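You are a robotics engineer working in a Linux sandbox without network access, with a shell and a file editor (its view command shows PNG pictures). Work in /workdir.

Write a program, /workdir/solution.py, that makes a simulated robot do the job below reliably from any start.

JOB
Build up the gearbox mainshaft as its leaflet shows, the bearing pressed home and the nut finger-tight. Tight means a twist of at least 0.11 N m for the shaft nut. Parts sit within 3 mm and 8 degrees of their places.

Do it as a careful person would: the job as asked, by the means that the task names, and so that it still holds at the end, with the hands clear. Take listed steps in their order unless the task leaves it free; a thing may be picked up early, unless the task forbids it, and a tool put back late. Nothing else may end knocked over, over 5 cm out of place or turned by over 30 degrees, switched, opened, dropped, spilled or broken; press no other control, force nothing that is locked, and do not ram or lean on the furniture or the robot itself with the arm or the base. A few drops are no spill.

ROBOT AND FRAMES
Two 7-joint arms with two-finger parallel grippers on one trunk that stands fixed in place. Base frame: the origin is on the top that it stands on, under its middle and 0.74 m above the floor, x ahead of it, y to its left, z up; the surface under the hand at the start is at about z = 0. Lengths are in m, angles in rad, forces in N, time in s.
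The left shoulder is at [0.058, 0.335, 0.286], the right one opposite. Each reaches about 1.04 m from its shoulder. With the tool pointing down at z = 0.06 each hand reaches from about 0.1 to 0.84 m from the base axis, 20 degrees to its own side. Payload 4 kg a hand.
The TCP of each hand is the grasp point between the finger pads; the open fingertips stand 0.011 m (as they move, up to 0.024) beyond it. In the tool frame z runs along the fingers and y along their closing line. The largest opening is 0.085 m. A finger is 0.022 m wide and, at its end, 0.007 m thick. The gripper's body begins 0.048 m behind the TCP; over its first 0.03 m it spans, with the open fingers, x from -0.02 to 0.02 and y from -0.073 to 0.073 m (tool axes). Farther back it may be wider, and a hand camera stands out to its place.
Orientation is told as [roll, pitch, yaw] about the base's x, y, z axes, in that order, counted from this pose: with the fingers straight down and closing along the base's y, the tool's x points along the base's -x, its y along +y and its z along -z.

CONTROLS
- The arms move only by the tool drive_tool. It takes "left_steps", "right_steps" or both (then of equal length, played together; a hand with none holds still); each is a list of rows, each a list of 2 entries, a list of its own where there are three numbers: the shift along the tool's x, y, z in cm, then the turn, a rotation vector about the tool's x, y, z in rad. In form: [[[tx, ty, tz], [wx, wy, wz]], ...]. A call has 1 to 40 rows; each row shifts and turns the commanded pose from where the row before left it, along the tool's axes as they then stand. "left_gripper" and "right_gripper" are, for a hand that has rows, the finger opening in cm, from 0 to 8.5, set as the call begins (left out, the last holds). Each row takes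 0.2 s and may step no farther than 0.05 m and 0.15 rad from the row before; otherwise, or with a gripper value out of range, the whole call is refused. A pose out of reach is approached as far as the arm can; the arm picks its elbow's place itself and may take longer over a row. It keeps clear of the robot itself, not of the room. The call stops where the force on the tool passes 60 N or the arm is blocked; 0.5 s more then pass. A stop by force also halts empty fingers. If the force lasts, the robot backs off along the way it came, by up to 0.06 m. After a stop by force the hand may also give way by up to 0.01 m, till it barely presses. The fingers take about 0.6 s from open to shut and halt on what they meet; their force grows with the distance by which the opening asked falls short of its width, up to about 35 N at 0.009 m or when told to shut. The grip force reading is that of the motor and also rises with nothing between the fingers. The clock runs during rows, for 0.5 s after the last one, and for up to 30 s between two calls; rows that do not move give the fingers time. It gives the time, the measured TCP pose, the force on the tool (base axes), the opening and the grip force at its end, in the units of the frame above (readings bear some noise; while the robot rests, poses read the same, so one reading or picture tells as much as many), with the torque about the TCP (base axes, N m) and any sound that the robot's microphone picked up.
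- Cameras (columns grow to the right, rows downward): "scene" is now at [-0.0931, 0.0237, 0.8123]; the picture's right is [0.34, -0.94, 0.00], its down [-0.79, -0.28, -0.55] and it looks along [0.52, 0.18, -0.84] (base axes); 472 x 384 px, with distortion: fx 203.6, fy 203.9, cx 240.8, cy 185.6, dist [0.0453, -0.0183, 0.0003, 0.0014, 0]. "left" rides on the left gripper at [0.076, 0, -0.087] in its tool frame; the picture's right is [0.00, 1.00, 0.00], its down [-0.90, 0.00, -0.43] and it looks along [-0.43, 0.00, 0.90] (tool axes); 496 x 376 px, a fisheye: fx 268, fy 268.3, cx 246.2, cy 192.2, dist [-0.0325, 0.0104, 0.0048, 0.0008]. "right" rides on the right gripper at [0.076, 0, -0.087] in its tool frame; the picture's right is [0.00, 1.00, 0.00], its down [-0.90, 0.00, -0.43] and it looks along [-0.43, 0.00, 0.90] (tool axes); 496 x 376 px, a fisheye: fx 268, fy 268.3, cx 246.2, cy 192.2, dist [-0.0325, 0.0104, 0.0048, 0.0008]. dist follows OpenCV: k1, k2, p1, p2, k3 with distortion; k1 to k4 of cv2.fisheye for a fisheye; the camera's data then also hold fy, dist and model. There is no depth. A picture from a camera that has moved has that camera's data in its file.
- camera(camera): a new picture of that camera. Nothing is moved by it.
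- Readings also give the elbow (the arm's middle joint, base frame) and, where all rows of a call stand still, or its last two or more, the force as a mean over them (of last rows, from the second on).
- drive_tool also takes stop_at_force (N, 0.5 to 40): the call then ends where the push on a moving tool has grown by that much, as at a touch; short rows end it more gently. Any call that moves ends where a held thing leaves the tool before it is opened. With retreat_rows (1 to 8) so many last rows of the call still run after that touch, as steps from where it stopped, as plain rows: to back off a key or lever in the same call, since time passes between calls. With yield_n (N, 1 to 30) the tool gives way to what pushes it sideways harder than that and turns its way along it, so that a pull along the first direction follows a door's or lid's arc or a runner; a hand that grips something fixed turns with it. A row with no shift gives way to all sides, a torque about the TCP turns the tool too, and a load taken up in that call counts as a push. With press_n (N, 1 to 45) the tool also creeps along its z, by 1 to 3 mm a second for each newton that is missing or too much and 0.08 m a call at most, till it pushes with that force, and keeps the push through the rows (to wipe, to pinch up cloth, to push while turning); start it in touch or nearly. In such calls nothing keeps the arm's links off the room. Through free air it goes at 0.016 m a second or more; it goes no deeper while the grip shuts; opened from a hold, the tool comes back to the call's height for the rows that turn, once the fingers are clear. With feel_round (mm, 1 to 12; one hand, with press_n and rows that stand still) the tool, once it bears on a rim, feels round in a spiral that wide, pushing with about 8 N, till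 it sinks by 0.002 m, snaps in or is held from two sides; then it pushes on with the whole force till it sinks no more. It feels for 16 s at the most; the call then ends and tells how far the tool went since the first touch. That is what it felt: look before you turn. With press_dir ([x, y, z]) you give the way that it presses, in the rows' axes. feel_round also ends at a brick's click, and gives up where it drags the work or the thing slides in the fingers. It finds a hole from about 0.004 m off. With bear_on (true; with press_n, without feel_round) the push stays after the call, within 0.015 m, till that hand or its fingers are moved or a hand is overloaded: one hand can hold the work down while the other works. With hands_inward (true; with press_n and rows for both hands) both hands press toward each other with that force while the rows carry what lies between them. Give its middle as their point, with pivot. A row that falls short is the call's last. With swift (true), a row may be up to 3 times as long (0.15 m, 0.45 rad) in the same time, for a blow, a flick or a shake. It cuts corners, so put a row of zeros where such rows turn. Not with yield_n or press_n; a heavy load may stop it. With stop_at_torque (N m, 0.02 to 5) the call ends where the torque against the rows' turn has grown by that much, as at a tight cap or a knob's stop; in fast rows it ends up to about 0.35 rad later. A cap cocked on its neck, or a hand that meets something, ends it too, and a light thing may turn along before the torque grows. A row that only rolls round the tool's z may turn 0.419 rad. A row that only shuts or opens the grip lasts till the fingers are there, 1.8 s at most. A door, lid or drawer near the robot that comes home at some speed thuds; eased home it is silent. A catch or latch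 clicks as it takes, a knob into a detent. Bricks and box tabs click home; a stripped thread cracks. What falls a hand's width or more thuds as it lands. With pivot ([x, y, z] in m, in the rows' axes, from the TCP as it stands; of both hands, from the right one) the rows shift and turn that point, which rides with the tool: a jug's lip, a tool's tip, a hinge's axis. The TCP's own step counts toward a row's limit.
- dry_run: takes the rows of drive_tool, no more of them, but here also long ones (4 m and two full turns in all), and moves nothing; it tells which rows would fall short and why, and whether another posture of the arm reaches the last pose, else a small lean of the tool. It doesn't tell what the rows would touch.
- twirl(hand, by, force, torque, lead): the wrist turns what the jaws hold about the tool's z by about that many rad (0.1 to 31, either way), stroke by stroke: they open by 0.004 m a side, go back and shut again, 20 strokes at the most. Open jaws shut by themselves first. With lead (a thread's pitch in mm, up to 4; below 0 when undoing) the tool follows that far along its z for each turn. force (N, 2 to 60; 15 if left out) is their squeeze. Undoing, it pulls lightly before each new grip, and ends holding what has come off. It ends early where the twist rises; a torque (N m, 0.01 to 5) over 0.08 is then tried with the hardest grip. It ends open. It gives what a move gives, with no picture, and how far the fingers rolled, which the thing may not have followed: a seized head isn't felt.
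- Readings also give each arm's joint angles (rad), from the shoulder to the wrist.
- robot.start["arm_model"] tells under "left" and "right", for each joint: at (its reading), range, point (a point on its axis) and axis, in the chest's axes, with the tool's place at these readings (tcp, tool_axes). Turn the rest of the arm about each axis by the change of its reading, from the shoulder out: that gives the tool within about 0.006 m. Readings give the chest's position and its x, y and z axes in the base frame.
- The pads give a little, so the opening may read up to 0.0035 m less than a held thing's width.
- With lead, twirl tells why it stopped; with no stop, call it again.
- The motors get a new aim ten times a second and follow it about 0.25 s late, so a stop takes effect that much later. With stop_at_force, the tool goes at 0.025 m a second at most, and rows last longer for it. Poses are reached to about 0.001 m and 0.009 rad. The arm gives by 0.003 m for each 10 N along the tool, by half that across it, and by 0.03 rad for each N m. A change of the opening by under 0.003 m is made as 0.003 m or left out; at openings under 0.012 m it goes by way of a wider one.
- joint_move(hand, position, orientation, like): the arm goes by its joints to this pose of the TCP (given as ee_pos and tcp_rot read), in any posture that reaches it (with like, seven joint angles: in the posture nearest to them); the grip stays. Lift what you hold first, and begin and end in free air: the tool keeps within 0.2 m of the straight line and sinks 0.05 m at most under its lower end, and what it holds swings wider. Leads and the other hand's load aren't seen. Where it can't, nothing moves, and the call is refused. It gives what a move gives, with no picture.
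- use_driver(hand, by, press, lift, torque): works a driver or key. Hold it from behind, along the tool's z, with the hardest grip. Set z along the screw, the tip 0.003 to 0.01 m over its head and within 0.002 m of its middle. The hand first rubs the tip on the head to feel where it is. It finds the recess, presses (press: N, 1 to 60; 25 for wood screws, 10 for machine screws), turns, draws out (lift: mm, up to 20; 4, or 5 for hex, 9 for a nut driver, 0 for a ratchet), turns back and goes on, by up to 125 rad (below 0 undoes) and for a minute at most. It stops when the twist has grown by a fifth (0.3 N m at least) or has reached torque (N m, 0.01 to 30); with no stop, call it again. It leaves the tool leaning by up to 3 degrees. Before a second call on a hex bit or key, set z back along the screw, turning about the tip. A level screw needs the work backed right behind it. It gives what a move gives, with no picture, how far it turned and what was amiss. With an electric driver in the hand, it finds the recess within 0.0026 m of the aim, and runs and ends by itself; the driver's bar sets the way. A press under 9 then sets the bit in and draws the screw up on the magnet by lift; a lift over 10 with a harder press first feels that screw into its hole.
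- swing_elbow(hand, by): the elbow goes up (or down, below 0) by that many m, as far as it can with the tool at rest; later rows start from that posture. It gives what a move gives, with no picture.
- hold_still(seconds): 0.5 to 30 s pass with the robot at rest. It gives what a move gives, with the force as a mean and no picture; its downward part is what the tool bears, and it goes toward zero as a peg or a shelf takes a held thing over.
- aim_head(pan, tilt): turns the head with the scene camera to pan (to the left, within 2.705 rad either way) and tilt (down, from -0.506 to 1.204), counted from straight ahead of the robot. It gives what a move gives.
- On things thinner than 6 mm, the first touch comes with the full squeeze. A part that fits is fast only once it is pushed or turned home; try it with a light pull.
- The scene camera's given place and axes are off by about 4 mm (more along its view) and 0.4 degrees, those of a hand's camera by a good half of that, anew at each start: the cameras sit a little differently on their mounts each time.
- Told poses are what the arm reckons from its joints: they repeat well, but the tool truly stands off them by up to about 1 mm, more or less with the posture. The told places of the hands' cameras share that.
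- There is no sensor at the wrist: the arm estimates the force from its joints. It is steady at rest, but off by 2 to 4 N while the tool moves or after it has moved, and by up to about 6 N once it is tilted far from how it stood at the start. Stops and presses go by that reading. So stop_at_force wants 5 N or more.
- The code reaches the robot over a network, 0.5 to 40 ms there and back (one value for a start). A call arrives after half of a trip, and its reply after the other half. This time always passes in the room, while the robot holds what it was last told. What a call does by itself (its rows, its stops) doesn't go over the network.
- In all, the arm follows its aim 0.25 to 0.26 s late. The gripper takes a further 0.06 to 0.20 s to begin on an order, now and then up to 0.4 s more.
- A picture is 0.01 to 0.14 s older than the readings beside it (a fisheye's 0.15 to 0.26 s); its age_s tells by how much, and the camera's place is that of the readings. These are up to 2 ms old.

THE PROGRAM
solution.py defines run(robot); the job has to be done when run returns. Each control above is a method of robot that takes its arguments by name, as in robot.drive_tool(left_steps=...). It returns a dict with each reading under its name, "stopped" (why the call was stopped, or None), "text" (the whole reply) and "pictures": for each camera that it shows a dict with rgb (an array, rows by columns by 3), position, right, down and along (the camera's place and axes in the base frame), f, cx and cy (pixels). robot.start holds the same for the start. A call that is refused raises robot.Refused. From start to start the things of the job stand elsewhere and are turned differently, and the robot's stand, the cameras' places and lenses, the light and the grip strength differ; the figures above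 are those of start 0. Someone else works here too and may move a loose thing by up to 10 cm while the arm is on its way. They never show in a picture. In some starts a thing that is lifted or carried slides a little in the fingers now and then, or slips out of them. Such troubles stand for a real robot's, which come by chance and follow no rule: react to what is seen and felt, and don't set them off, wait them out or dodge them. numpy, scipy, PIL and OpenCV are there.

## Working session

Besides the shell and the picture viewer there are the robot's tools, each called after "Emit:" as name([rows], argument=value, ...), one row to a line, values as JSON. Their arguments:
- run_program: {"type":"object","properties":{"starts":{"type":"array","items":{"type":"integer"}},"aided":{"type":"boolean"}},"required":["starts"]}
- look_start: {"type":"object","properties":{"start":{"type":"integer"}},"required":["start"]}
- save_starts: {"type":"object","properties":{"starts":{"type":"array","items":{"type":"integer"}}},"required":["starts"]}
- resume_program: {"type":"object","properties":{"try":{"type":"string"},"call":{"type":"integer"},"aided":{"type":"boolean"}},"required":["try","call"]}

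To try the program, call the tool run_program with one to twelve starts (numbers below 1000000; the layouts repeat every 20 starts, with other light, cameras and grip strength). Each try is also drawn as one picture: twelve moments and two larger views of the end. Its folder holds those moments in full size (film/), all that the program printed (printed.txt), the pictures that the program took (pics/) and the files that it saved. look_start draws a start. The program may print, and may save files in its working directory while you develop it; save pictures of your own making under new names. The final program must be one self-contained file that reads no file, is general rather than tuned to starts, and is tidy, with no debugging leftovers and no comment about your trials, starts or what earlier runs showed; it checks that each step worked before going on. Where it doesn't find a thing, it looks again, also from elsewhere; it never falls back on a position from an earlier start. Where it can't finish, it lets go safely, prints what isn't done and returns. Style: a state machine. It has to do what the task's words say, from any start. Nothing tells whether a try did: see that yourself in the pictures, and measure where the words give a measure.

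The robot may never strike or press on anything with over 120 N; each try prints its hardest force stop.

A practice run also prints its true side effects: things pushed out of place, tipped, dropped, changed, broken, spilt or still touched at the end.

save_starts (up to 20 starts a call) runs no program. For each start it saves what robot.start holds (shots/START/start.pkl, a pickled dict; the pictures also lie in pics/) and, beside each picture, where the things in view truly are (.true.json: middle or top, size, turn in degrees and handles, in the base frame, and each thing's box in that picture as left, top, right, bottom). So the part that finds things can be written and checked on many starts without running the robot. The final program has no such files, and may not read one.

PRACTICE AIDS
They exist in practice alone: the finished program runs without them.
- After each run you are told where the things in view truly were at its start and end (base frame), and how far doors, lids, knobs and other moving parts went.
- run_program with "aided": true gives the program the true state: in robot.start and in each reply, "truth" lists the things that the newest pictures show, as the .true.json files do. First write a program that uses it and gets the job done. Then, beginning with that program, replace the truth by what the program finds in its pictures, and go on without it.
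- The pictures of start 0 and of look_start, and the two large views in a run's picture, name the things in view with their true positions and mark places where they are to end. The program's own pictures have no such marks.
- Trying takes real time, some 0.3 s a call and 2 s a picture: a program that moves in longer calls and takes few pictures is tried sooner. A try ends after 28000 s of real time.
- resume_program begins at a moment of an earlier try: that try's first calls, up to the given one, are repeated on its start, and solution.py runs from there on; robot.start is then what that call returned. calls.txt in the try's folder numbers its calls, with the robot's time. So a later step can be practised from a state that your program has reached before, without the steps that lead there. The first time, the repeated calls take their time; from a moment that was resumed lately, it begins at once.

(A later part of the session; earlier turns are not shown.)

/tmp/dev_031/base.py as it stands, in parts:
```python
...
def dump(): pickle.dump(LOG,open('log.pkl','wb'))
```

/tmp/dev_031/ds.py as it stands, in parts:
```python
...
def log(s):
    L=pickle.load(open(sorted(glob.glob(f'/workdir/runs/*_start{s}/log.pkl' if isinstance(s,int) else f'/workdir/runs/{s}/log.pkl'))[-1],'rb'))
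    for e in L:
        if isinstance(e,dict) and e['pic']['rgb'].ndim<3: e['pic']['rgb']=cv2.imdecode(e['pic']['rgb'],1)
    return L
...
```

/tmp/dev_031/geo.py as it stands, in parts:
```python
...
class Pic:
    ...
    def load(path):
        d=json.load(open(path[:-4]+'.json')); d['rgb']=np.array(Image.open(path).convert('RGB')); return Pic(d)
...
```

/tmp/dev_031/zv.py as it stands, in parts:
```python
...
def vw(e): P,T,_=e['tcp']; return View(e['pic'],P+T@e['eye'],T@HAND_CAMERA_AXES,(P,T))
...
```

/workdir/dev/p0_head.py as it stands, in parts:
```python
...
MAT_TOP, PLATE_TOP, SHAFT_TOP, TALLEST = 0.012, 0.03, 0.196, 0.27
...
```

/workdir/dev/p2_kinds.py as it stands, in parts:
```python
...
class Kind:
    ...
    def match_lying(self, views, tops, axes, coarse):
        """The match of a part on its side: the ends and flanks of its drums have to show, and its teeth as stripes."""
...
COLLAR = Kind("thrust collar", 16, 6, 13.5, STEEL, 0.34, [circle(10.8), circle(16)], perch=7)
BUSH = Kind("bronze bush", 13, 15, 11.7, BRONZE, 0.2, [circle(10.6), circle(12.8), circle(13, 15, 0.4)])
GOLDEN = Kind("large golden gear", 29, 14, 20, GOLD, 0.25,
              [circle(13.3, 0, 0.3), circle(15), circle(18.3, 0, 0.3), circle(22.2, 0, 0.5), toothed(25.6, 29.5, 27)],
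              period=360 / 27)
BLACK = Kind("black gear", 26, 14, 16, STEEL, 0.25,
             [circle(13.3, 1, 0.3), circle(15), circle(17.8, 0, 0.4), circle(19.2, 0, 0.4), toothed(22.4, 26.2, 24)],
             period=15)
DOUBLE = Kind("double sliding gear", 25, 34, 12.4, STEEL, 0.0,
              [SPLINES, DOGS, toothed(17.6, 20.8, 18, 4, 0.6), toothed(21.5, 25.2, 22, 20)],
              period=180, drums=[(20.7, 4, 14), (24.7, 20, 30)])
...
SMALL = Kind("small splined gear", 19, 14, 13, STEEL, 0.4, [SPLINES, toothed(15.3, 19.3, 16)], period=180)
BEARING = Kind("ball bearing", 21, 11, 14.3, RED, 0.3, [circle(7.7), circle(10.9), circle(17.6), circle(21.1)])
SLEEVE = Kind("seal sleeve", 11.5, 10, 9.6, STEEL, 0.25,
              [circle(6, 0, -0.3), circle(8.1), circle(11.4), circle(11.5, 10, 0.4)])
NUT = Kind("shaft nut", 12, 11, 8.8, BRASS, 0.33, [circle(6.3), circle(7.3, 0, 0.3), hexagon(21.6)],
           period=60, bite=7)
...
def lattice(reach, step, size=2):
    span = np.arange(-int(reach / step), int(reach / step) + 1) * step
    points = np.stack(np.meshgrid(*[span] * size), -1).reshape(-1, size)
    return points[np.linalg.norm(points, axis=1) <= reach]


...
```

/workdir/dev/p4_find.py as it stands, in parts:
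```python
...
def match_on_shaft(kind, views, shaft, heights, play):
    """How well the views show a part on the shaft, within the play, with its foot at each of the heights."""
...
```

Emit:
run_program(starts=[221,223,226,228,230,235], aided=true)

```text
start 221: the program ran to its end; ended at 202 s after 113 calls; force stops 0; side effects: none; picture: runs/035_start221/film.png
truly, at the start (base frame, m): thrust collar middle [0.36, 0.485, 0.022], turned -90.0 degrees; bronze bush middle [0.149, 0.363, 0.02], turned 39.0 degrees; large golden gear middle [0.25, 0.41, 0.019], turned -118.0 degrees; thrust collar middle [0.36, 0.423, 0.022], turned -90.0 degrees; double sliding gear middle [0.094, 0.43, 0.02], turned -2.0 degrees; thrust collar middle [0.308, 0.122, 0.015], turned -119.0 degrees; bronze bush middle [0.126, 0.183, 0.02], turned 77.0 degrees; black gear middle [0.159, 0.073, 0.019], turned 131.0 degrees; small splined gear middle [0.279, 0.057, 0.019], turned 155.0 degrees; thrust collar middle [0.36, 0.015, 0.022], turned -90.0 degrees; seal sleeve middle [0.336, 0.34, 0.017], turned 161.0 degrees; ball bearing middle [0.145, 0.292, 0.018], turned -167.0 degrees; shaft nut middle [0.533, 0.027, 0.006], turned -117.0 degrees; burnt armature middle [0.34, -0.104, 0.06], turned -90.0 degrees; spark plug middle [0.387, 0.592, 0.048], turned -90.0 degrees; new armature middle [0.34, -0.176, 0.06], turned -90.0 degrees
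truly, at the end (base frame, m): thrust collar middle [0.265, 0.25, 0.067], turned 165.0 degrees; bronze bush middle [0.149, 0.363, 0.02], turned 39.0 degrees; large golden gear middle [0.25, 0.41, 0.019], turned -118.0 degrees; thrust collar middle [0.265, 0.25, 0.061], turned 58.0 degrees; double sliding gear middle [0.094, 0.43, 0.02], turned -2.0 degrees; thrust collar middle [0.308, 0.122, 0.015], turned -119.0 degrees; bronze bush middle [0.126, 0.183, 0.02], turned 77.0 degrees; black gear middle [0.159, 0.073, 0.019], turned 131.0 degrees; small splined gear middle [0.279, 0.057, 0.019], turned 155.0 degrees; thrust collar middle [0.36, 0.015, 0.022], turned -90.0 degrees; seal sleeve middle [0.336, 0.34, 0.017], turned 161.0 degrees; ball bearing middle [0.145, 0.292, 0.018], turned -167.0 degrees; shaft nut middle [0.533, 0.027, 0.006], turned -117.0 degrees; starter motor leaflet middle [0.559, -0.335, 0.133], turned -90.0 degrees; new armature middle [0.34, -0.176, 0.06], turned -90.0 degrees; starter case middle [0.255, -0.335, 0.071], turned -90.0 degrees
LET GO thrust collar 0.0
thrust collar: is not on the shaft
thrust collar: hangs above its place
Not done: thrust collar, bronze bush, large golden gear, thrust collar, double sliding gear, thrust collar, bronze bush, black gear, small splined gear, thrust collar, ball bearing, seal sleeve, shaft nut

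start 223: the program ran to its end; ended at 1153 s after 572 calls; force stops 0; side effects: none; picture: runs/035_start223/film.png
truly, at the start (base frame, m): thrust collar middle [0.358, 0.244, 0.015], turned -104.0 degrees; bronze bush middle [0.291, -0.085, 0.02], turned 156.0 degrees; large golden gear middle [0.194, 0.139, 0.019], turned -151.0 degrees; thrust collar middle [0.41, 0.223, 0.022], turned -90.0 degrees; double sliding gear middle [0.278, 0.34, 0.02], turned 5.0 degrees; thrust collar middle [0.358, -0.163, 0.015], turned -93.0 degrees; bronze bush middle [0.373, -0.054, 0.02], turned -53.0 degrees; black gear middle [0.143, -0.046, 0.014], turned -88.0 degrees; small splined gear middle [0.293, 0.185, 0.019], turned 47.0 degrees; thrust collar middle [0.41, -0.185, 0.022], turned -90.0 degrees; seal sleeve middle [0.297, -0.163, 0.017], turned -133.0 degrees; ball bearing middle [0.217, 0.261, 0.018], turned -148.0 degrees; shaft nut middle [0.313, -0.294, 0.006], turned 170.0 degrees; burnt armature middle [0.39, -0.304, 0.06], turned -90.0 degrees; mainshaft leaflet middle [0.571, -0.001, 0.133], turned -90.0 degrees; new armature middle [0.39, -0.376, 0.06], turned -90.0 degrees
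truly, at the end (base frame, m): large golden gear middle [0.315, 0.051, 0.071], turned 139.0 degrees; thrust collar middle [0.315, 0.05, 0.082], turned -133.0 degrees; double sliding gear middle [0.315, 0.051, 0.175], turned 110.0 degrees; thrust collar middle [0.358, -0.163, 0.015], turned -93.0 degrees; bronze bush middle [0.373, -0.054, 0.02], turned -53.0 degrees; black gear middle [0.143, -0.046, 0.014], turned -88.0 degrees; small splined gear middle [0.293, 0.185, 0.019], turned 47.0 degrees; thrust collar middle [0.41, -0.185, 0.022], turned -90.0 degrees; seal sleeve middle [0.297, -0.163, 0.017], turned -133.0 degrees; ball bearing middle [0.217, 0.261, 0.018], turned -148.0 degrees; shaft nut middle [0.313, -0.294, 0.006], turned 170.0 degrees; starter case middle [0.305, -0.535, 0.071], turned -90.0 degrees; new armature middle [0.39, -0.376, 0.06], turned -90.0 degrees; cam carrier middle [0.305, 0.49, 0.009], turned -90.0 degrees; brush plate middle [0.245, -0.405, 0.006], turned -90.0 degrees; blue inlet camshaft middle [0.402, 0.835, 0.034], turned -90.0 degrees
LET GO large golden gear 0.0
double sliding gear: is not as it was seen
double sliding gear: slipped out of the fingers
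LET GO double sliding gear 0.31
double sliding gear: is not on the shaft
double sliding gear: something else lies there
double sliding gear: something else lies there
double sliding gear: something else lies there
double sliding gear: something else lies there
double sliding gear: has been moved
double sliding gear: something else lies there
double sliding gear: something else lies there
double sliding gear: has been moved
double sliding gear: something else lies there
double sliding gear: out of reach
double sliding gear: has been moved
double sliding gear: something else lies there
double sliding gear: something else lies there
double sliding gear: something else lies there
double sliding gear: something else lies there
double sliding gear: out of reach
double sliding gear: something else lies there
double sliding gear: has been moved
double sliding gear: something else lies there
Not done: double sliding gear, thrust collar, bronze bush, black gear, small splined gear, thrust collar, ball bearing, seal sleeve, shaft nut

start 226: the program ran to its end; ended at 1246 s after 632 calls; force stops 0; side effects: none; picture: runs/035_start226/film.png
truly, at the start (base frame, m): thrust collar middle [0.35, 0.409, 0.015], turned -83.0 degrees; bronze bush middle [0.332, 0.508, 0.008], turned 6.0 degrees; large golden gear middle [0.328, 0.338, 0.019], turned 159.0 degrees; thrust collar middle [0.41, 0.373, 0.022], turned -90.0 degrees; double sliding gear middle [0.387, 0.085, 0.029], turned -91.0 degrees; thrust collar middle [0.356, 0.004, 0.015], turned -54.0 degrees; bronze bush middle [0.469, 0.06, 0.008], turned -156.0 degrees; black gear middle [0.149, 0.153, 0.015], turned 153.0 degrees; small splined gear middle [0.151, 0.022, 0.014], turned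 30.0 degrees; thrust collar middle [0.41, -0.035, 0.022], turned -90.0 degrees; seal sleeve middle [0.475, 0.347, 0.005], turned -50.0 degrees; ball bearing middle [0.189, 0.289, 0.018], turned -149.0 degrees; shaft nut middle [0.252, 0.022, 0.018], turned -83.0 degrees; burnt armature middle [0.39, -0.154, 0.06], turned -90.0 degrees; spark plug middle [0.437, 0.542, 0.048], turned -90.0 degrees; new armature middle [0.39, -0.226, 0.06], turned -90.0 degrees
truly, at the end (base frame, m): thrust collar middle [0.315, 0.201, 0.061], turned 165.0 degrees; large golden gear middle [0.315, 0.199, 0.071], turned 164.0 degrees; thrust collar middle [0.315, 0.2, 0.082], turned -90.0 degrees; double sliding gear middle [0.315, 0.2, 0.102], turned -29.0 degrees; thrust collar middle [0.356, 0.004, 0.015], turned -54.0 degrees; bronze bush middle [0.469, 0.06, 0.008], turned -156.0 degrees; black gear middle [0.149, 0.153, 0.015], turned 153.0 degrees; small splined gear middle [0.151, 0.022, 0.014], turned 30.0 degrees; thrust collar middle [0.41, -0.035, 0.022], turned -90.0 degrees; seal sleeve middle [0.475, 0.347, 0.005], turned -50.0 degrees; ball bearing middle [0.189, 0.289, 0.018], turned -149.0 degrees; shaft nut middle [0.252, 0.022, 0.018], turned -83.0 degrees; starter case middle [0.305, -0.385, 0.071], turned -90.0 degrees; starter motor leaflet middle [0.609, -0.385, 0.133], turned -90.0 degrees; new armature middle [0.39, -0.226, 0.06], turned -90.0 degrees; cam carrier middle [0.305, 0.64, 0.009], turned -90.0 degrees
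LET GO bronze bush 0.0
LET GO double sliding gear 0.32
double sliding gear: is not on the shaft
double sliding gear: out of reach
double sliding gear: something else lies there
double sliding gear: something else lies there
double sliding gear: something else lies there
double sliding gear: something else lies there
double sliding gear: has been moved
double sliding gear: something else lies there
double sliding gear: something else lies there
double sliding gear: something else lies there
double sliding gear: something else lies there
double sliding gear: something else lies there
double sliding gear: something else lies there
double sliding gear: something else lies there
double sliding gear: something else lies there
double sliding gear: has been moved
double sliding gear: something else lies there
double sliding gear: something else lies there
double sliding gear: has been moved
double sliding gear: something else lies there
double sliding gear: something else lies there
double sliding gear: has been moved
double sliding gear: something else lies there
double sliding gear: something else lies there
double sliding gear: has been moved
Not done: double sliding gear, thrust collar, bronze bush, black gear, small splined gear, thrust collar, ball bearing, seal sleeve, shaft nut

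start 228: the program ran to its end; ended at 1483 s after 776 calls; force stops 0; side effects: none; picture: runs/035_start228/film.png
truly, at the start (base frame, m): thrust collar middle [0.268, 0.113, 0.015], turned -130.0 degrees; bronze bush middle [0.116, -0.024, 0.02], turned 49.0 degrees; large golden gear middle [0.08, 0.167, 0.007], turned -108.0 degrees; thrust collar middle [0.313, 0.208, 0.015], turned -58.0 degrees; double sliding gear middle [0.173, 0.182, 0.029], turned 169.0 degrees; thrust collar middle [0.299, -0.218, 0.015], turned -81.0 degrees; bronze bush middle [0.435, 0.131, 0.008], turned 89.0 degrees; black gear middle [0.289, -0.146, 0.019], turned -116.0 degrees; small splined gear middle [0.183, -0.118, 0.019], turned 75.0 degrees; thrust collar middle [0.36, -0.235, 0.022], turned -90.0 degrees; seal sleeve middle [0.388, -0.047, 0.017], turned 156.0 degrees; ball bearing middle [0.273, 0.275, 0.016], turned -174.0 degrees; shaft nut middle [0.192, -0.185, 0.018], turned -100.0 degrees; burnt armature middle [0.34, -0.354, 0.06], turned -90.0 degrees; mainshaft leaflet middle [0.562, -0.028, 0.133], turned -90.0 degrees; new armature middle [0.34, -0.426, 0.06], turned -90.0 degrees
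truly, at the end (base frame, m): thrust collar middle [0.268, 0.113, 0.015], turned -130.0 degrees; bronze bush middle [0.116, -0.024, 0.02], turned 49.0 degrees; large golden gear middle [0.265, -0.001, 0.071], turned -81.0 degrees; thrust collar middle [0.313, 0.208, 0.015], turned -58.0 degrees; double sliding gear middle [0.265, 0.0, 0.102], turned -89.0 degrees; black gear middle [0.289, -0.146, 0.019], turned -116.0 degrees; small splined gear middle [0.183, -0.118, 0.019], turned 75.0 degrees; seal sleeve middle [0.388, -0.047, 0.017], turned 156.0 degrees; ball bearing middle [0.273, 0.275, 0.016], turned -174.0 degrees; shaft nut middle [0.192, -0.185, 0.018], turned -100.0 degrees; starter case middle [0.255, -0.585, 0.071], turned -90.0 degrees; new armature middle [0.34, -0.426, 0.06], turned -90.0 degrees; blue inlet camshaft middle [0.352, 0.785, 0.034], turned -90.0 degrees; starter motor leaflet middle [0.559, -0.585, 0.133], turned -90.0 degrees; cylinder head leaflet middle [0.558, 0.58, 0.133], turned -90.0 degrees; burnt armature middle [0.34, -0.354, 0.06], turned -90.0 degrees
LET GO thrust collar 0.0
bronze bush: the grip is not as wide as the part
bronze bush: has been moved
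LET GO double sliding gear 0.33
double sliding gear: is not on the shaft
double sliding gear: has been moved
double sliding gear: something else lies there
double sliding gear: has been moved
double sliding gear: something else lies there
double sliding gear: something else lies there
double sliding gear: has been moved
double sliding gear: out of reach
double sliding gear: has been moved
double sliding gear: has been moved
double sliding gear: something else lies there
double sliding gear: something else lies there
double sliding gear: out of reach
double sliding gear: has been moved
double sliding gear: something else lies there
double sliding gear: has been moved
double sliding gear: something else lies there
double sliding gear: something else lies there
double sliding gear: has been moved
double sliding gear: something else lies there
double sliding gear: something else lies there
double sliding gear: has been moved
double sliding gear: something else lies there
double sliding gear: something else lies there
double sliding gear: has been moved
Not done: double sliding gear, thrust collar, bronze bush, black gear, small splined gear, thrust collar, ball bearing, seal sleeve, shaft nut

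start 230: the program ran to its end; ended at 1178 s after 582 calls; force stops 0; side effects: none; picture: runs/035_start230/film.png
truly, at the start (base frame, m): thrust collar middle [0.46, 0.485, 0.022], turned -90.0 degrees; bronze bush middle [0.297, 0.341, 0.02], turned -78.0 degrees; large golden gear middle [0.346, 0.404, 0.019], turned -6.0 degrees; thrust collar middle [0.418, 0.423, 0.015], turned -89.0 degrees; double sliding gear middle [0.518, 0.446, 0.02], turned -96.0 degrees; thrust collar middle [0.375, 0.055, 0.015], turned -64.0 degrees; bronze bush middle [0.432, 0.349, 0.02], turned -37.0 degrees; black gear middle [0.521, -0.055, 0.007], turned 5.0 degrees; small splined gear middle [0.527, 0.106, 0.007], turned 10.0 degrees; thrust collar middle [0.46, 0.015, 0.022], turned -90.0 degrees; seal sleeve middle [0.14, 0.316, 0.005], turned 4.0 degrees; ball bearing middle [0.527, 0.284, 0.006], turned -104.0 degrees; shaft nut middle [0.349, 0.113, 0.018], turned -55.0 degrees; burnt armature middle [0.44, -0.104, 0.06], turned -90.0 degrees; gearbox mainshaft middle [0.365, 0.25, 0.104], turned -90.0 degrees; end cover middle [0.295, -0.11, 0.014], turned -90.0 degrees
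truly, at the end (base frame, m): thrust collar middle [0.46, 0.485, 0.022], turned -90.0 degrees; large golden gear middle [0.365, 0.249, 0.071], turned -96.0 degrees; thrust collar middle [0.365, 0.25, 0.082], turned -135.0 degrees; double sliding gear middle [0.365, 0.25, 0.102], turned -92.0 degrees; bronze bush middle [0.432, 0.349, 0.02], turned -37.0 degrees; black gear middle [0.521, -0.055, 0.007], turned 5.0 degrees; small splined gear middle [0.527, 0.106, 0.007], turned 10.0 degrees; thrust collar middle [0.46, 0.015, 0.022], turned -90.0 degrees; seal sleeve middle [0.14, 0.316, 0.005], turned 4.0 degrees; ball bearing middle [0.527, 0.284, 0.006], turned -104.0 degrees; shaft nut middle [0.349, 0.113, 0.018], turned -55.0 degrees; starter case middle [0.355, -0.335, 0.071], turned -90.0 degrees; new armature middle [0.44, -0.176, 0.06], turned -90.0 degrees; starter motor leaflet middle [0.659, -0.335, 0.133], turned -90.0 degrees; cam carrier middle [0.355, 0.69, 0.009], turned -90.0 degrees; burnt armature middle [0.44, -0.104, 0.06], turned -90.0 degrees
large golden gear: slipped out of the fingers
large golden gear: slipped out of the fingers
double sliding gear: has been moved
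LET GO double sliding gear 0.23
double sliding gear: is not on the shaft
double sliding gear: something else lies there
double sliding gear: something else lies there
double sliding gear: something else lies there
double sliding gear: something else lies there
double sliding gear: out of reach
double sliding gear: something else lies there
double sliding gear: something else lies there
double sliding gear: out of reach
double sliding gear: something else lies there
double sliding gear: something else lies there
double sliding gear: something else lies there
double sliding gear: something else lies there
double sliding gear: has been moved
double sliding gear: something else lies there
double sliding gear: something else lies there
double sliding gear: something else lies there
double sliding gear: something else lies there
double sliding gear: something else lies there
double sliding gear: something else lies there
double sliding gear: something else lies there
double sliding gear: something else lies there
Not done: double sliding gear, thrust collar, bronze bush, black gear, small splined gear, thrust collar, ball bearing, seal sleeve, shaft nut

start 235: the program ran to its end; ended at 924 s after 444 calls; force stops 0; side effects: none; picture: runs/035_start235/film.png
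truly, at the start (base frame, m): thrust collar middle [0.356, 0.608, 0.015], turned -94.0 degrees; bronze bush middle [0.15, 0.604, 0.008], turned -135.0 degrees; large golden gear middle [0.197, 0.708, 0.007], turned 23.0 degrees; thrust collar middle [0.371, 0.553, 0.015], turned -56.0 degrees; double sliding gear middle [0.146, 0.454, 0.022], turned 71.0 degrees; thrust collar middle [0.359, 0.251, 0.015], turned -99.0 degrees; bronze bush middle [0.35, 0.306, 0.02], turned -120.0 degrees; black gear middle [0.421, 0.417, 0.019], turned -31.0 degrees; small splined gear middle [0.465, 0.135, 0.007], turned 26.0 degrees; thrust collar middle [0.356, 0.187, 0.015], turned -84.0 degrees; seal sleeve middle [0.479, 0.238, 0.005], turned 94.0 degrees; ball bearing middle [0.295, 0.571, 0.018], turned 81.0 degrees; shaft nut middle [0.266, 0.313, 0.018], turned 44.0 degrees; spark plug middle [0.437, 0.742, 0.048], turned -90.0 degrees; burnt armature middle [0.39, 0.046, 0.06], turned -90.0 degrees; new armature middle [0.39, -0.026, 0.06], turned -90.0 degrees
truly, at the end (base frame, m): thrust collar middle [0.356, 0.608, 0.015], turned -94.0 degrees; large golden gear middle [0.314, 0.399, 0.071], turned -19.0 degrees; thrust collar middle [0.371, 0.553, 0.015], turned -56.0 degrees; double sliding gear middle [0.315, 0.4, 0.102], turned 150.0 degrees; bronze bush middle [0.35, 0.306, 0.02], turned -120.0 degrees; black gear middle [0.421, 0.417, 0.019], turned -31.0 degrees; small splined gear middle [0.465, 0.135, 0.007], turned 26.0 degrees; thrust collar middle [0.315, 0.4, 0.082], turned -75.0 degrees; seal sleeve middle [0.479, 0.238, 0.005], turned 94.0 degrees; ball bearing middle [0.295, 0.571, 0.018], turned 81.0 degrees; shaft nut middle [0.266, 0.313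, 0.018], turned 44.0 degrees; new armature middle [0.39, -0.026, 0.06], turned -90.0 degrees; starter case middle [0.305, -0.185, 0.071], turned -90.0 degrees; cam carrier middle [0.305, 0.84, 0.009], turned -90.0 degrees; cam carrier middle [0.305, 0.788, 0.009], turned -90.0 degrees; burnt armature middle [0.39, 0.046, 0.06], turned -90.0 degrees
LET GO large golden gear 0.0
double sliding gear: something else lies there
LET GO double sliding gear 0.78
double sliding gear: is not on the shaft
double sliding gear: out of reach
double sliding gear: something else lies there
double sliding gear: something else lies there
double sliding gear: something else lies there
double sliding gear: something else lies there
double sliding gear: something else lies there
double sliding gear: something else lies there
double sliding gear: something else lies there
double sliding gear: out of reach
double sliding gear: something else lies there
double sliding gear: out of reach
double sliding gear: something else lies there
double sliding gear: something else lies there
double sliding gear: has been moved
double sliding gear: something else lies there
double sliding gear: something else lies there
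double sliding gear: something else lies there
double sliding gear: something else lies there
double sliding gear: something else lies there
double sliding gear: something else lies there
double sliding gear: something else lies there
double sliding gear: something else lies there
Not done: double sliding gear, thrust collar, bronze bush, black gear, small splined gear, thrust collar, ball bearing, seal sleeve, shaft nut
```

```bash
cd /workdir; cp dev/good_032.py solution.py
```

```text
(no output)
```

```bash
cd /workdir/runs; grep -l "slipped out over" 0*/printed.txt; echo; cat 0[12]*/printed.txt 03[23]*/printed.txt | grep -c "slipped out of the fingers"; for d in 035_*; do echo $d; grep -v SLID $d/debug.txt | awk '/LET GO/{p=1} p{print} /(survey|choose|jog|give_up) t=/{p=0}' | grep -v "release t=" | cut -c1-170; done
```

```text
018_start63/printed.txt
023_start121/printed.txt

48
035_start221
     LET GO 0.0
[0 thrust collar] check t=94 real=84 pic=12 mem=310
     seat 0.03@-1 0.10@+57 TRUE foot 0.146 WRONG [0.266, 0.25, 0.157] 21
     seat -0.01@-1 0.04@+57 TRUE foot 0.146 WRONG [0.266, 0.25, 0.157] 21
     seat -0.00@+0 0.03@+57 TRUE foot 0.146 WRONG [0.266, 0.25, 0.157] 21
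     SETBACK is not on the shaft
[0 thrust collar] survey t=106 real=95 pic=15 mem=318
035_start223
     LET GO 0.0
[2 large golden gear] check t=172 real=202 pic=22 mem=308
     seat 0.32@+1 0.16@+4 TRUE foot 0.064 OK [0.315, 0.051, 0.071] 0
[2 large golden gear] next_step t=174 real=204 pic=23 mem=308
[3 thrust collar] choose t=174 real=204 pic=23 mem=308
     LET GO 0.31
[4 double sliding gear] check t=444 real=493 pic=50 mem=373
     seat 0.00@-1 0.11@+56 TRUE foot 0.157 WRONG [0.315, 0.051, 0.175] 2
     seat -0.01@+0 0.08@+56 TRUE foot 0.157 WRONG [0.315, 0.051, 0.175] 2
     seat -0.01@-1 0.07@+55 TRUE foot 0.157 WRONG [0.315, 0.051, 0.175] 2
     SETBACK is not on the shaft
[4 double sliding gear] survey t=463 real=583 pic=53 mem=373
035_start226
     LET GO 0.0
[1 bronze bush] check t=124 real=144 pic=17 mem=312
     seat 0.31@+0 0.11@+4 TRUE foot 0.064 OK [0.315, 0.2, 0.072] 0
[1 bronze bush] next_step t=126 real=147 pic=18 mem=312
[2 large golden gear] choose t=126 real=147 pic=18 mem=312
     LET GO 0.322
[4 double sliding gear] check t=255 real=313 pic=32 mem=316
     seat 0.15@+2 0.06@+4 TRUE foot 0.085 OK [0.315, 0.2, 0.102] 0
     seat 0.11@+2 0.05@+4 TRUE foot 0.085 OK [0.315, 0.2, 0.102] 0
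     seat 0.09@+0 0.05@+67 TRUE foot 0.085 OK [0.315, 0.2, 0.102] 0
     SETBACK is not on the shaft
[4 double sliding gear] survey t=276 real=381 pic=35 mem=324
035_start228
     LET GO 0.0
     ! [0.265 0.    0.223]  ['heard: thud']
[0 thrust collar] check t=80 real=81 pic=12 mem=304
     seat 0.39@+2 0.15@+4 TRUE foot 0.058 OK [0.265, 0.001, 0.061] 0
[0 thrust collar] next_step t=82 real=84 pic=13 mem=304
[1 bronze bush] choose t=82 real=84 pic=13 mem=304
     LET GO 0.331
[4 double sliding gear] check t=370 real=387 pic=45 mem=366
     seat 0.11@+2 0.07@+67 TRUE foot 0.085 OK [0.265, 0.0, 0.102] 0
     seat 0.11@+0 0.05@+71 TRUE foot 0.085 OK [0.265, 0.0, 0.102] 0
     seat 0.12@+0 0.05@+65 TRUE foot 0.085 OK [0.265, 0.0, 0.102] 0
     SETBACK is not on the shaft
[4 double sliding gear] survey t=391 real=454 pic=48 mem=366
035_start230
     LET GO 0.23
[4 double sliding gear] check t=547 real=601 pic=67 mem=402
     seat 0.17@+1 0.07@+67 TRUE foot 0.085 OK [0.365, 0.25, 0.102] 0
     seat 0.12@+1 0.06@+66 TRUE foot 0.085 OK [0.365, 0.25, 0.102] 0
     seat 0.10@+0 0.06@+67 TRUE foot 0.085 OK [0.365, 0.25, 0.102] 0
     SETBACK is not on the shaft
[4 double sliding gear] survey t=568 real=690 pic=70 mem=402
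035_start235
     LET GO 0.0
     ! [0.315 0.401 0.225]  ['heard: thud']
[2 large golden gear] check t=159 real=194 pic=22 mem=312
     seat 0.26@+2 0.17@+4 TRUE foot 0.064 OK [0.314, 0.399, 0.071] 0
[2 large golden gear] next_step t=161 real=196 pic=23 mem=312
[3 thrust collar] choose t=161 real=196 pic=23 mem=312
     LET GO 0.776
[4 double sliding gear] check t=284 real=334 pic=35 mem=313
     seat 0.14@+0 0.05@+76 TRUE foot 0.085 OK [0.315, 0.4, 0.102] 0
     seat 0.11@+0 0.05@+76 TRUE foot 0.085 OK [0.315, 0.4, 0.102] 0
     seat 0.11@-1 0.05@+74 TRUE foot 0.085 OK [0.315, 0.4, 0.102] 0
     SETBACK is not on the shaft
[4 double sliding gear] survey t=304 real=403 pic=38 mem=319
```

```bash
cd /workdir/runs; grep -B6 -A14 "slipped out over" 018_start63/debug.txt 023_start121/debug.txt -h | cut -c1-200; python3 - <<'E'
import pickle,cv2,numpy as np
ims=[]
for d,ii in (('035_start221',(12,13,14)),('035_start223',(50,51,52)),('035_start226',(32,33,34))):
    L=pickle.load(open(d+'/log.pkl','rb'))
    ims.append(np.hstack([cv2.imdecode(L[i]['pic']['rgb'],1)[...,::-1] for i in ii]))
cv2.imwrite('/workdir/pics/m.png',np.vstack(ims))
E
```

```text
[5 thrust collar] aim t=314 real=325 pic=39
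     SLID [ 0.5 -0.4 21.  -0.5] -> [-0.3 -0.2 23.1 -0.2] at [0.285 0.051 0.249] gap 0.031
     tip [-0.286  0.371 -0.001] 0.48
     hand 0.57 change [-0.5 -0.   2. ] [2. 0.] true-new [ 0.7 -0.2 -0.1] tilt 0
[5 thrust collar] thread t=320 real=333 pic=41
     SLID [-0.3 -0.2 23.1 -0.2] -> [-2.1  0.2 79.1 -1.8] at [0.315 0.051 0.201] gap 0.015
     SETBACK slipped out over the shaft
[5 thrust collar] release t=326 real=337 pic=41
[5 thrust collar] check t=327 real=338 pic=41
     seat 0.37@+0 0.10@+62 TRUE foot 0.119 OK [0.315, 0.05, 0.122] 0
[5 thrust collar] next_step t=329 real=340 pic=42
[6 bronze bush] choose t=329 real=340 pic=42
[6 bronze bush] inspect t=329 real=340 pic=42
     grasp left [ 0.372 -0.053  0.038] heading -0.79 tilt 0.0 lean 0.0 cost 1.2
     look merit 0.69 [ 0.374 -0.054  0.019] tilt 0 err [ 0.5 -0.3 -1. ] true tilt 0
[6 bronze bush] approach t=332 real=345 pic=43
     grasp left [ 0.374 -0.054  0.037] heading -0.79 tilt 0.0 lean 0.0 cost 1.2
     hover merit 0.67 [ 0.373 -0.054  0.02 ] tilt 0 err [0.2 0.3 0.1] true tilt 0
     grasp left [ 0.373 -0.054  0.039] heading -0.79 tilt 0.0 lean 0.0 cost 1.2
[6 bronze bush] take t=338 real=350 pic=44
     closed 0.026 off [-0.125 -0.115  0.557] hold [ 0.  -0.  11.5] -0.003
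--
     tip [ 0.077 -0.786  0.   ] 0.44
     hand 0.72 change [ 0.1  0.  -0.5] [0.4 0. ] true-new [-0.4 -0.2  0.7] tilt 0
[0 thrust collar] thread t=85 real=90 pic=12
     ! [0.265 0.251 0.228] stopped in row 3 (left hand): the held thing left the tool; the commanded pose is now the measured one []
     SLID [ 0.7 -0.1 21.6 -0.4] -> [ -1.   -0.1 167.2  -0.5] at [0.265 0.251 0.228] gap 0.0
     SLID [ -1.   -0.1 167.2  -0.5] -> [ -1.   -0.3 164.   -0.5] at [0.265 0.251 0.225] gap 0.0
     SETBACK slipped out over the shaft
[0 thrust collar] release t=88 real=91 pic=12
[0 thrust collar] check t=89 real=92 pic=12
     seat 0.39@+0 0.10@+4 TRUE foot 0.058 OK [0.265, 0.25, 0.061] 0
[0 thrust collar] next_step t=91 real=94 pic=13
[1 bronze bush] choose t=91 real=94 pic=13
     candidates [0.43, 0.38, 0.16, 0.08, 0.06]
[1 bronze bush] inspect t=91 real=107 pic=13
     grasp left [0.159 0.362 0.038] heading 0.0 tilt -0.6 lean 0.6 cost 5.5
     look merit 0.66 [0.149 0.363 0.019] tilt 0 err [ 0.2 -0.1 -1.2] true tilt 0
[1 bronze bush] approach t=102 real=117 pic=14
     grasp left [0.157 0.361 0.039] heading -0.26 tilt -0.6 lean 0.6 cost 5.5
     hover merit 0.5 [0.149 0.363 0.019] tilt 0 err [ 0.4  0.  -0.8] true tilt 0
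     grasp left [0.157 0.361 0.04 ] heading -0.26 tilt -0.6 lean 0.6 cost 5.6
[1 bronze bush] take t=108 real=124 pic=15
```

View /workdir/pics/m.png

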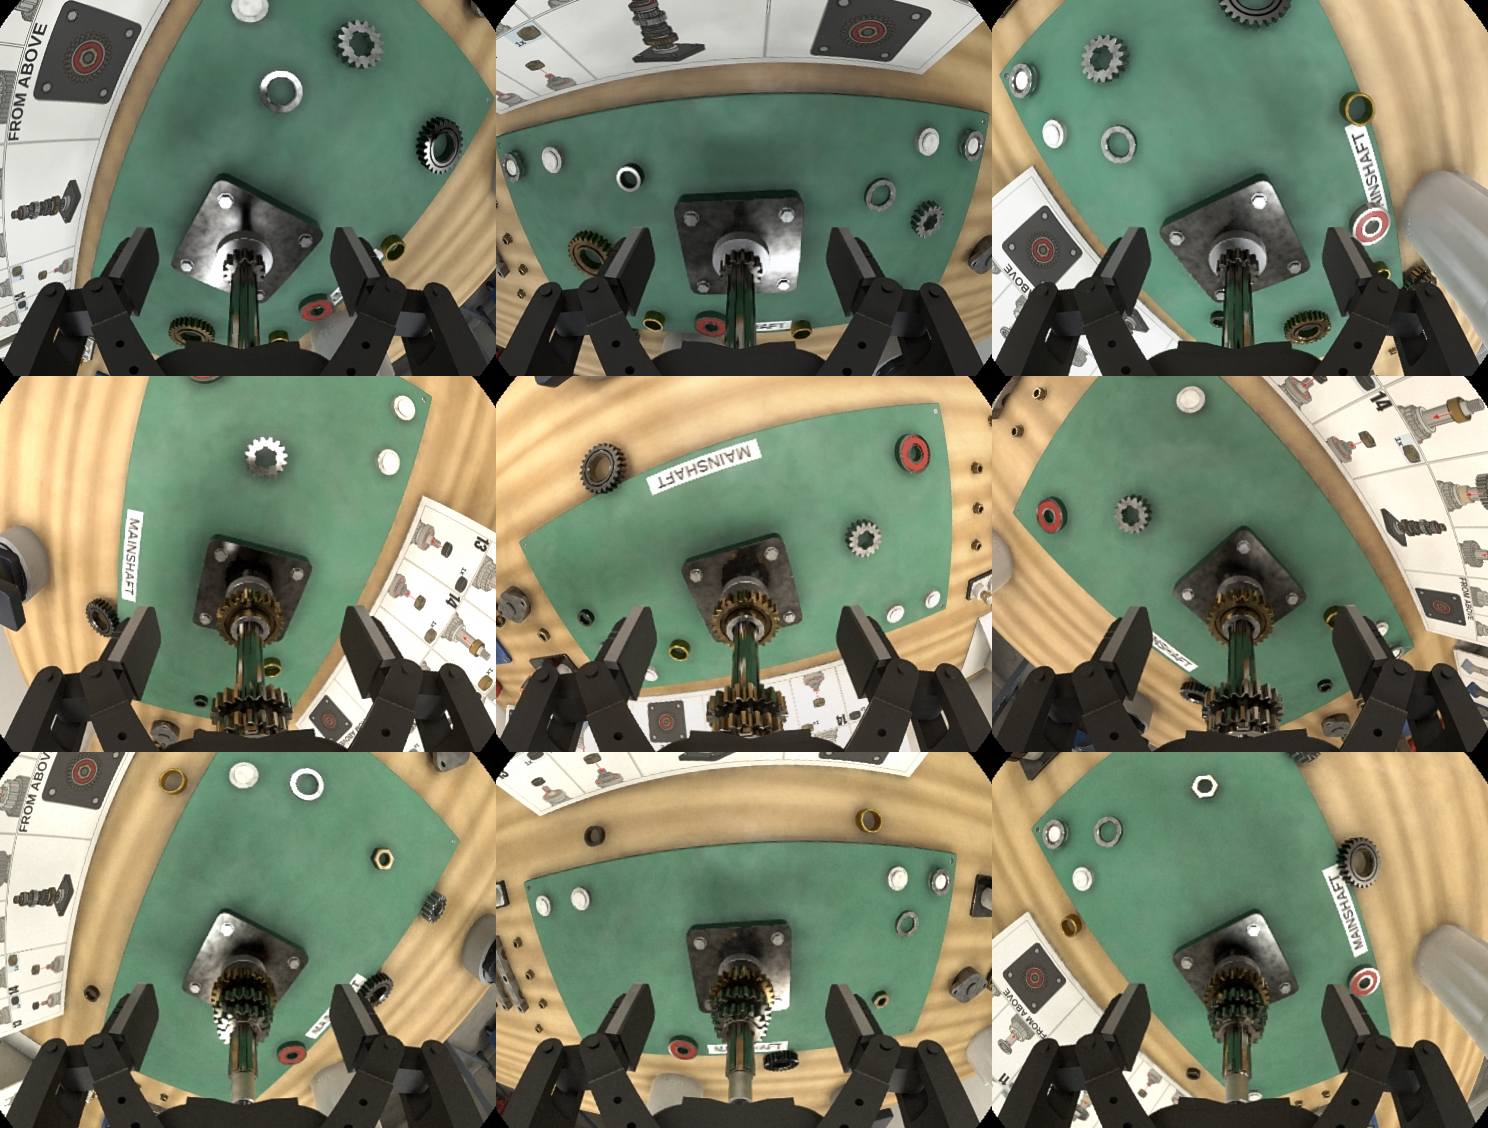

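```bash
cd /workdir/dev; cat dsx.py | head -30; cat > z14.py <<'E'
from zv import *
import glob
STEPS = ((COLLAR, 0.058), (BUSH, 0.064), (GOLDEN, 0.064), (COLLAR, 0.079), (DOUBLE, 0.085),(COLLAR, 0.119), (BUSH, 0.125), (BLACK, 0.125), (SMALL, 0.140), (COLLAR, 0.154),(BEARING, 0.162), (SLEEVE, 0.173), (NUT, 0.183))
out=[]
for f in sorted(glob.glob('/workdir/runs/02[3-8]_*/log.pkl')):
    L=pickle.load(open(f,'rb')); C={}
    for e in L:
        if e['state']=='check' and 'shaft' in e: e=dict(e); e['truth']=None; C.setdefault(e['step'],e)
    if len(C)==13: out.append((f.split('/')[3],C))
print(len(out)); pickle.dump(out,open('/tmp/checks.pkl','wb'))
E
export OMP_NUM_THREADS=1 OPENBLAS_NUM_THREADS=1; python3 z14.py
cat > z15.py <<'E'
from zv import *
STEPS = ((COLLAR, 0.058), (BUSH, 0.064), (GOLDEN, 0.064), (COLLAR, 0.079), (DOUBLE, 0.085),(COLLAR, 0.119), (BUSH, 0.125), (BLACK, 0.125), (SMALL, 0.140), (COLLAR, 0.154),(BEARING, 0.162), (SLEEVE, 0.173), (NUT, 0.183))
R={}
for name,C in pickle.load(open('/tmp/checks.pkl','rb'))[-30:]:
    for s in range(13):
        v=vw(C[s]); sh=C[s]['shaft']
        for k,tag in ((s,1),(s+1,0)):
            if k>12: continue
            kind,seat=STEPS[k]; h=seat+np.arange(-2,4)*0.001
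            a=match_on_shaft(kind,[v],sh,h,0.001).max()
            tops=np.array([[*(sh[:2]+d),z+kind.height+sh[2]-SHAFT_TOP] for d in lattice(0.001,0.001) for z in h])
            b=kind.match_lying([v],tops,np.tile(np.eye(3),(len(tops),1,1)),False).max()
            R.setdefault((k,tag),[]).append((a,b))
pickle.dump(R,open('/tmp/R.pkl','wb'))
for k in range(13):
    s=f'{k:2d} {STEPS[k][0].name[:8]:8s}'
    for j in (0,1):
        p=np.array(R[k,1])[:,j]; a=np.array(R.get((k,0),[(0,0)]))[:,j]
        s+=f' | present {np.percentile(p,[0,10,50]).round(2)} absent {np.percentile(a,[50,90,100]).round(2)}'
    print(s)
E
time python3 z15.py
```

```text
from ds import *
from functools import cached_property
exec(src('p0_head','p1_view'))
MA=np.array([[0,1,0],[-0.9026,0,-0.4305],[-0.4305,0,0.9026]]).T
CAL=pickle.load(open('/workdir/dev/cal.pkl','rb'))
def view(e,s):
    P,T,_=e['tcp']; return View(e['pic'],P+T@(HAND_CAMERA+CAL[s,e['cam']]),T@MA,(P,T))
16Traceback (most recent call last):
  File "/workdir/dev/z15.py", line 10, in <module>
    a=match_on_shaft(kind,[v],sh,h,0.001).max()
      ~~~~~~~~~~~~~~^^^^^^^^^^^^^^^^^^^^^
  File "<string>", line 320, in match_on_shaft
  File "<string>", line 54, in match
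  File "<string>", line 157, in follows
    val = self.func(instance)
  File "<string>", line 147, in edges
  File "<string>", line 147, in <genexpr>
    return c_einsum(*operands, **kwargs)
ValueError: einstein sum subscripts string contains too many subscripts for operand 0

real	0m0.680s
user	0m0.581s
sys	0m0.107s
```

```bash
cd /workdir/dev; grep -n -A6 "def log" ds.py; sed -i 's/e=dict(e); e\[.truth.\]=None;/e=dict(e); e["truth"]=None; e["pic"]["rgb"]=cv2.imdecode(e["pic"]["rgb"],1);/; s/02\[3-8\]_/0[12]*_/' z14.py; export OMP_NUM_THREADS=1 OPENBLAS_NUM_THREADS=1; python3 z14.py 2>&1 | tail -3; time python3 z15.py
```

```text
6:def log(s):
7-    L=pickle.load(open(sorted(glob.glob(f'/workdir/runs/*_start{s}/log.pkl' if isinstance(s,int) else f'/workdir/runs/{s}/log.pkl'))[-1],'rb'))
8-    for e in L:
9-        if isinstance(e,dict) and e['pic']['rgb'].ndim<3: e['pic']['rgb']=cv2.imdecode(e['pic']['rgb'],1)
10-    return L
11-NAMES=['thrust collar','bronze bush','large golden gear','double sliding gear','black gear','small splined gear','ball bearing','seal sleeve','shaft nut']
12-def fresh(e):
    if e['state']=='check' and 'shaft' in e: e=dict(e); e["truth"]=None; e["pic"]["rgb"]=cv2.imdecode(e["pic"]["rgb"],1); C.setdefault(e['step'],e)
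       ~^^^^^^^^^
TypeError: tuple indices must be integers or slices, not strTraceback (most recent call last):
  File "/workdir/dev/z15.py", line 10, in <module>
    a=match_on_shaft(kind,[v],sh,h,0.001).max()
      ~~~~~~~~~~~~~~^^^^^^^^^^^^^^^^^^^^^
  File "<string>", line 320, in match_on_shaft
  File "<string>", line 54, in match
  File "<string>", line 157, in follows
    val = self.func(instance)
  File "<string>", line 147, in edges
  File "<string>", line 147, in <genexpr>
    return c_einsum(*operands, **kwargs)
ValueError: einstein sum subscripts string contains too many subscripts for operand 0

real	0m0.553s
user	0m0.465s
sys	0m0.083s
```

```bash
cd /workdir/dev; sed -i 's/0\[12\]\*_/02[0-8]_/' z14.py; export OMP_NUM_THREADS=1 OPENBLAS_NUM_THREADS=1; python3 z14.py 2>&1 | tail -3; time python3 z15.py
```

```text
16
 0 thrust c | present [0.3  0.36 0.39] absent [0. 0. 0.] | present [0.19 0.21 0.36] absent [0. 0. 0.]
 1 bronze b | present [0.22 0.25 0.26] absent [-0.    0.02  0.02] | present [0.28 0.37 0.43] absent [0.01 0.06 0.07]
 2 large go | present [0.24 0.27 0.3 ] absent [0.04 0.06 0.07] | present [-0.1  -0.04  0.04] absent [-0.1  -0.01 -0.  ]
 3 thrust c | present [0.3  0.38 0.43] absent [0.16 0.19 0.19] | present [0.16 0.2  0.4 ] absent [0.32 0.41 0.5 ]
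 4 double s | present [0.06 0.08 0.12] absent [-0.03 -0.01 -0.01] | present [0.09 0.12 0.24] absent [0.03 0.06 0.09]
 5 thrust c | present [0.28 0.34 0.37] absent [0.05 0.08 0.11] | present [0.25 0.26 0.33] absent [0.04 0.15 0.22]
 6 bronze b | present [0.2  0.24 0.27] absent [-0.03  0.01  0.02] | present [0.33 0.34 0.42] absent [0.03 0.05 0.12]
 7 black ge | present [0.32 0.32 0.38] absent [0.05 0.09 0.09] | present [0.11 0.12 0.22] absent [0.02 0.05 0.05]
 8 small sp | present [0.21 0.23 0.36] absent [0.04 0.06 0.09] | present [0.15 0.18 0.33] absent [0.23 0.27 0.29]
 9 thrust c | present [0.31 0.37 0.48] absent [0.04 0.08 0.11] | present [0.03 0.1  0.22] absent [-0.02  0.03  0.07]
10 ball bea | present [0.24 0.31 0.42] absent [-0.04  0.    0.02] | present [0.38 0.38 0.45] absent [0.02 0.04 0.06]
11 seal sle | present [0.28 0.29 0.32] absent [0.15 0.18 0.19] | present [0.41 0.44 0.5 ] absent [0.09 0.14 0.22]
12 shaft nu | present [0.16 0.41 0.57] absent [0.16 0.19 0.23] | present [-0.07  0.01  0.09] absent [-0.11 -0.07 -0.06]
real	0m12.981s
user	0m12.599s
sys	0m0.625s
```

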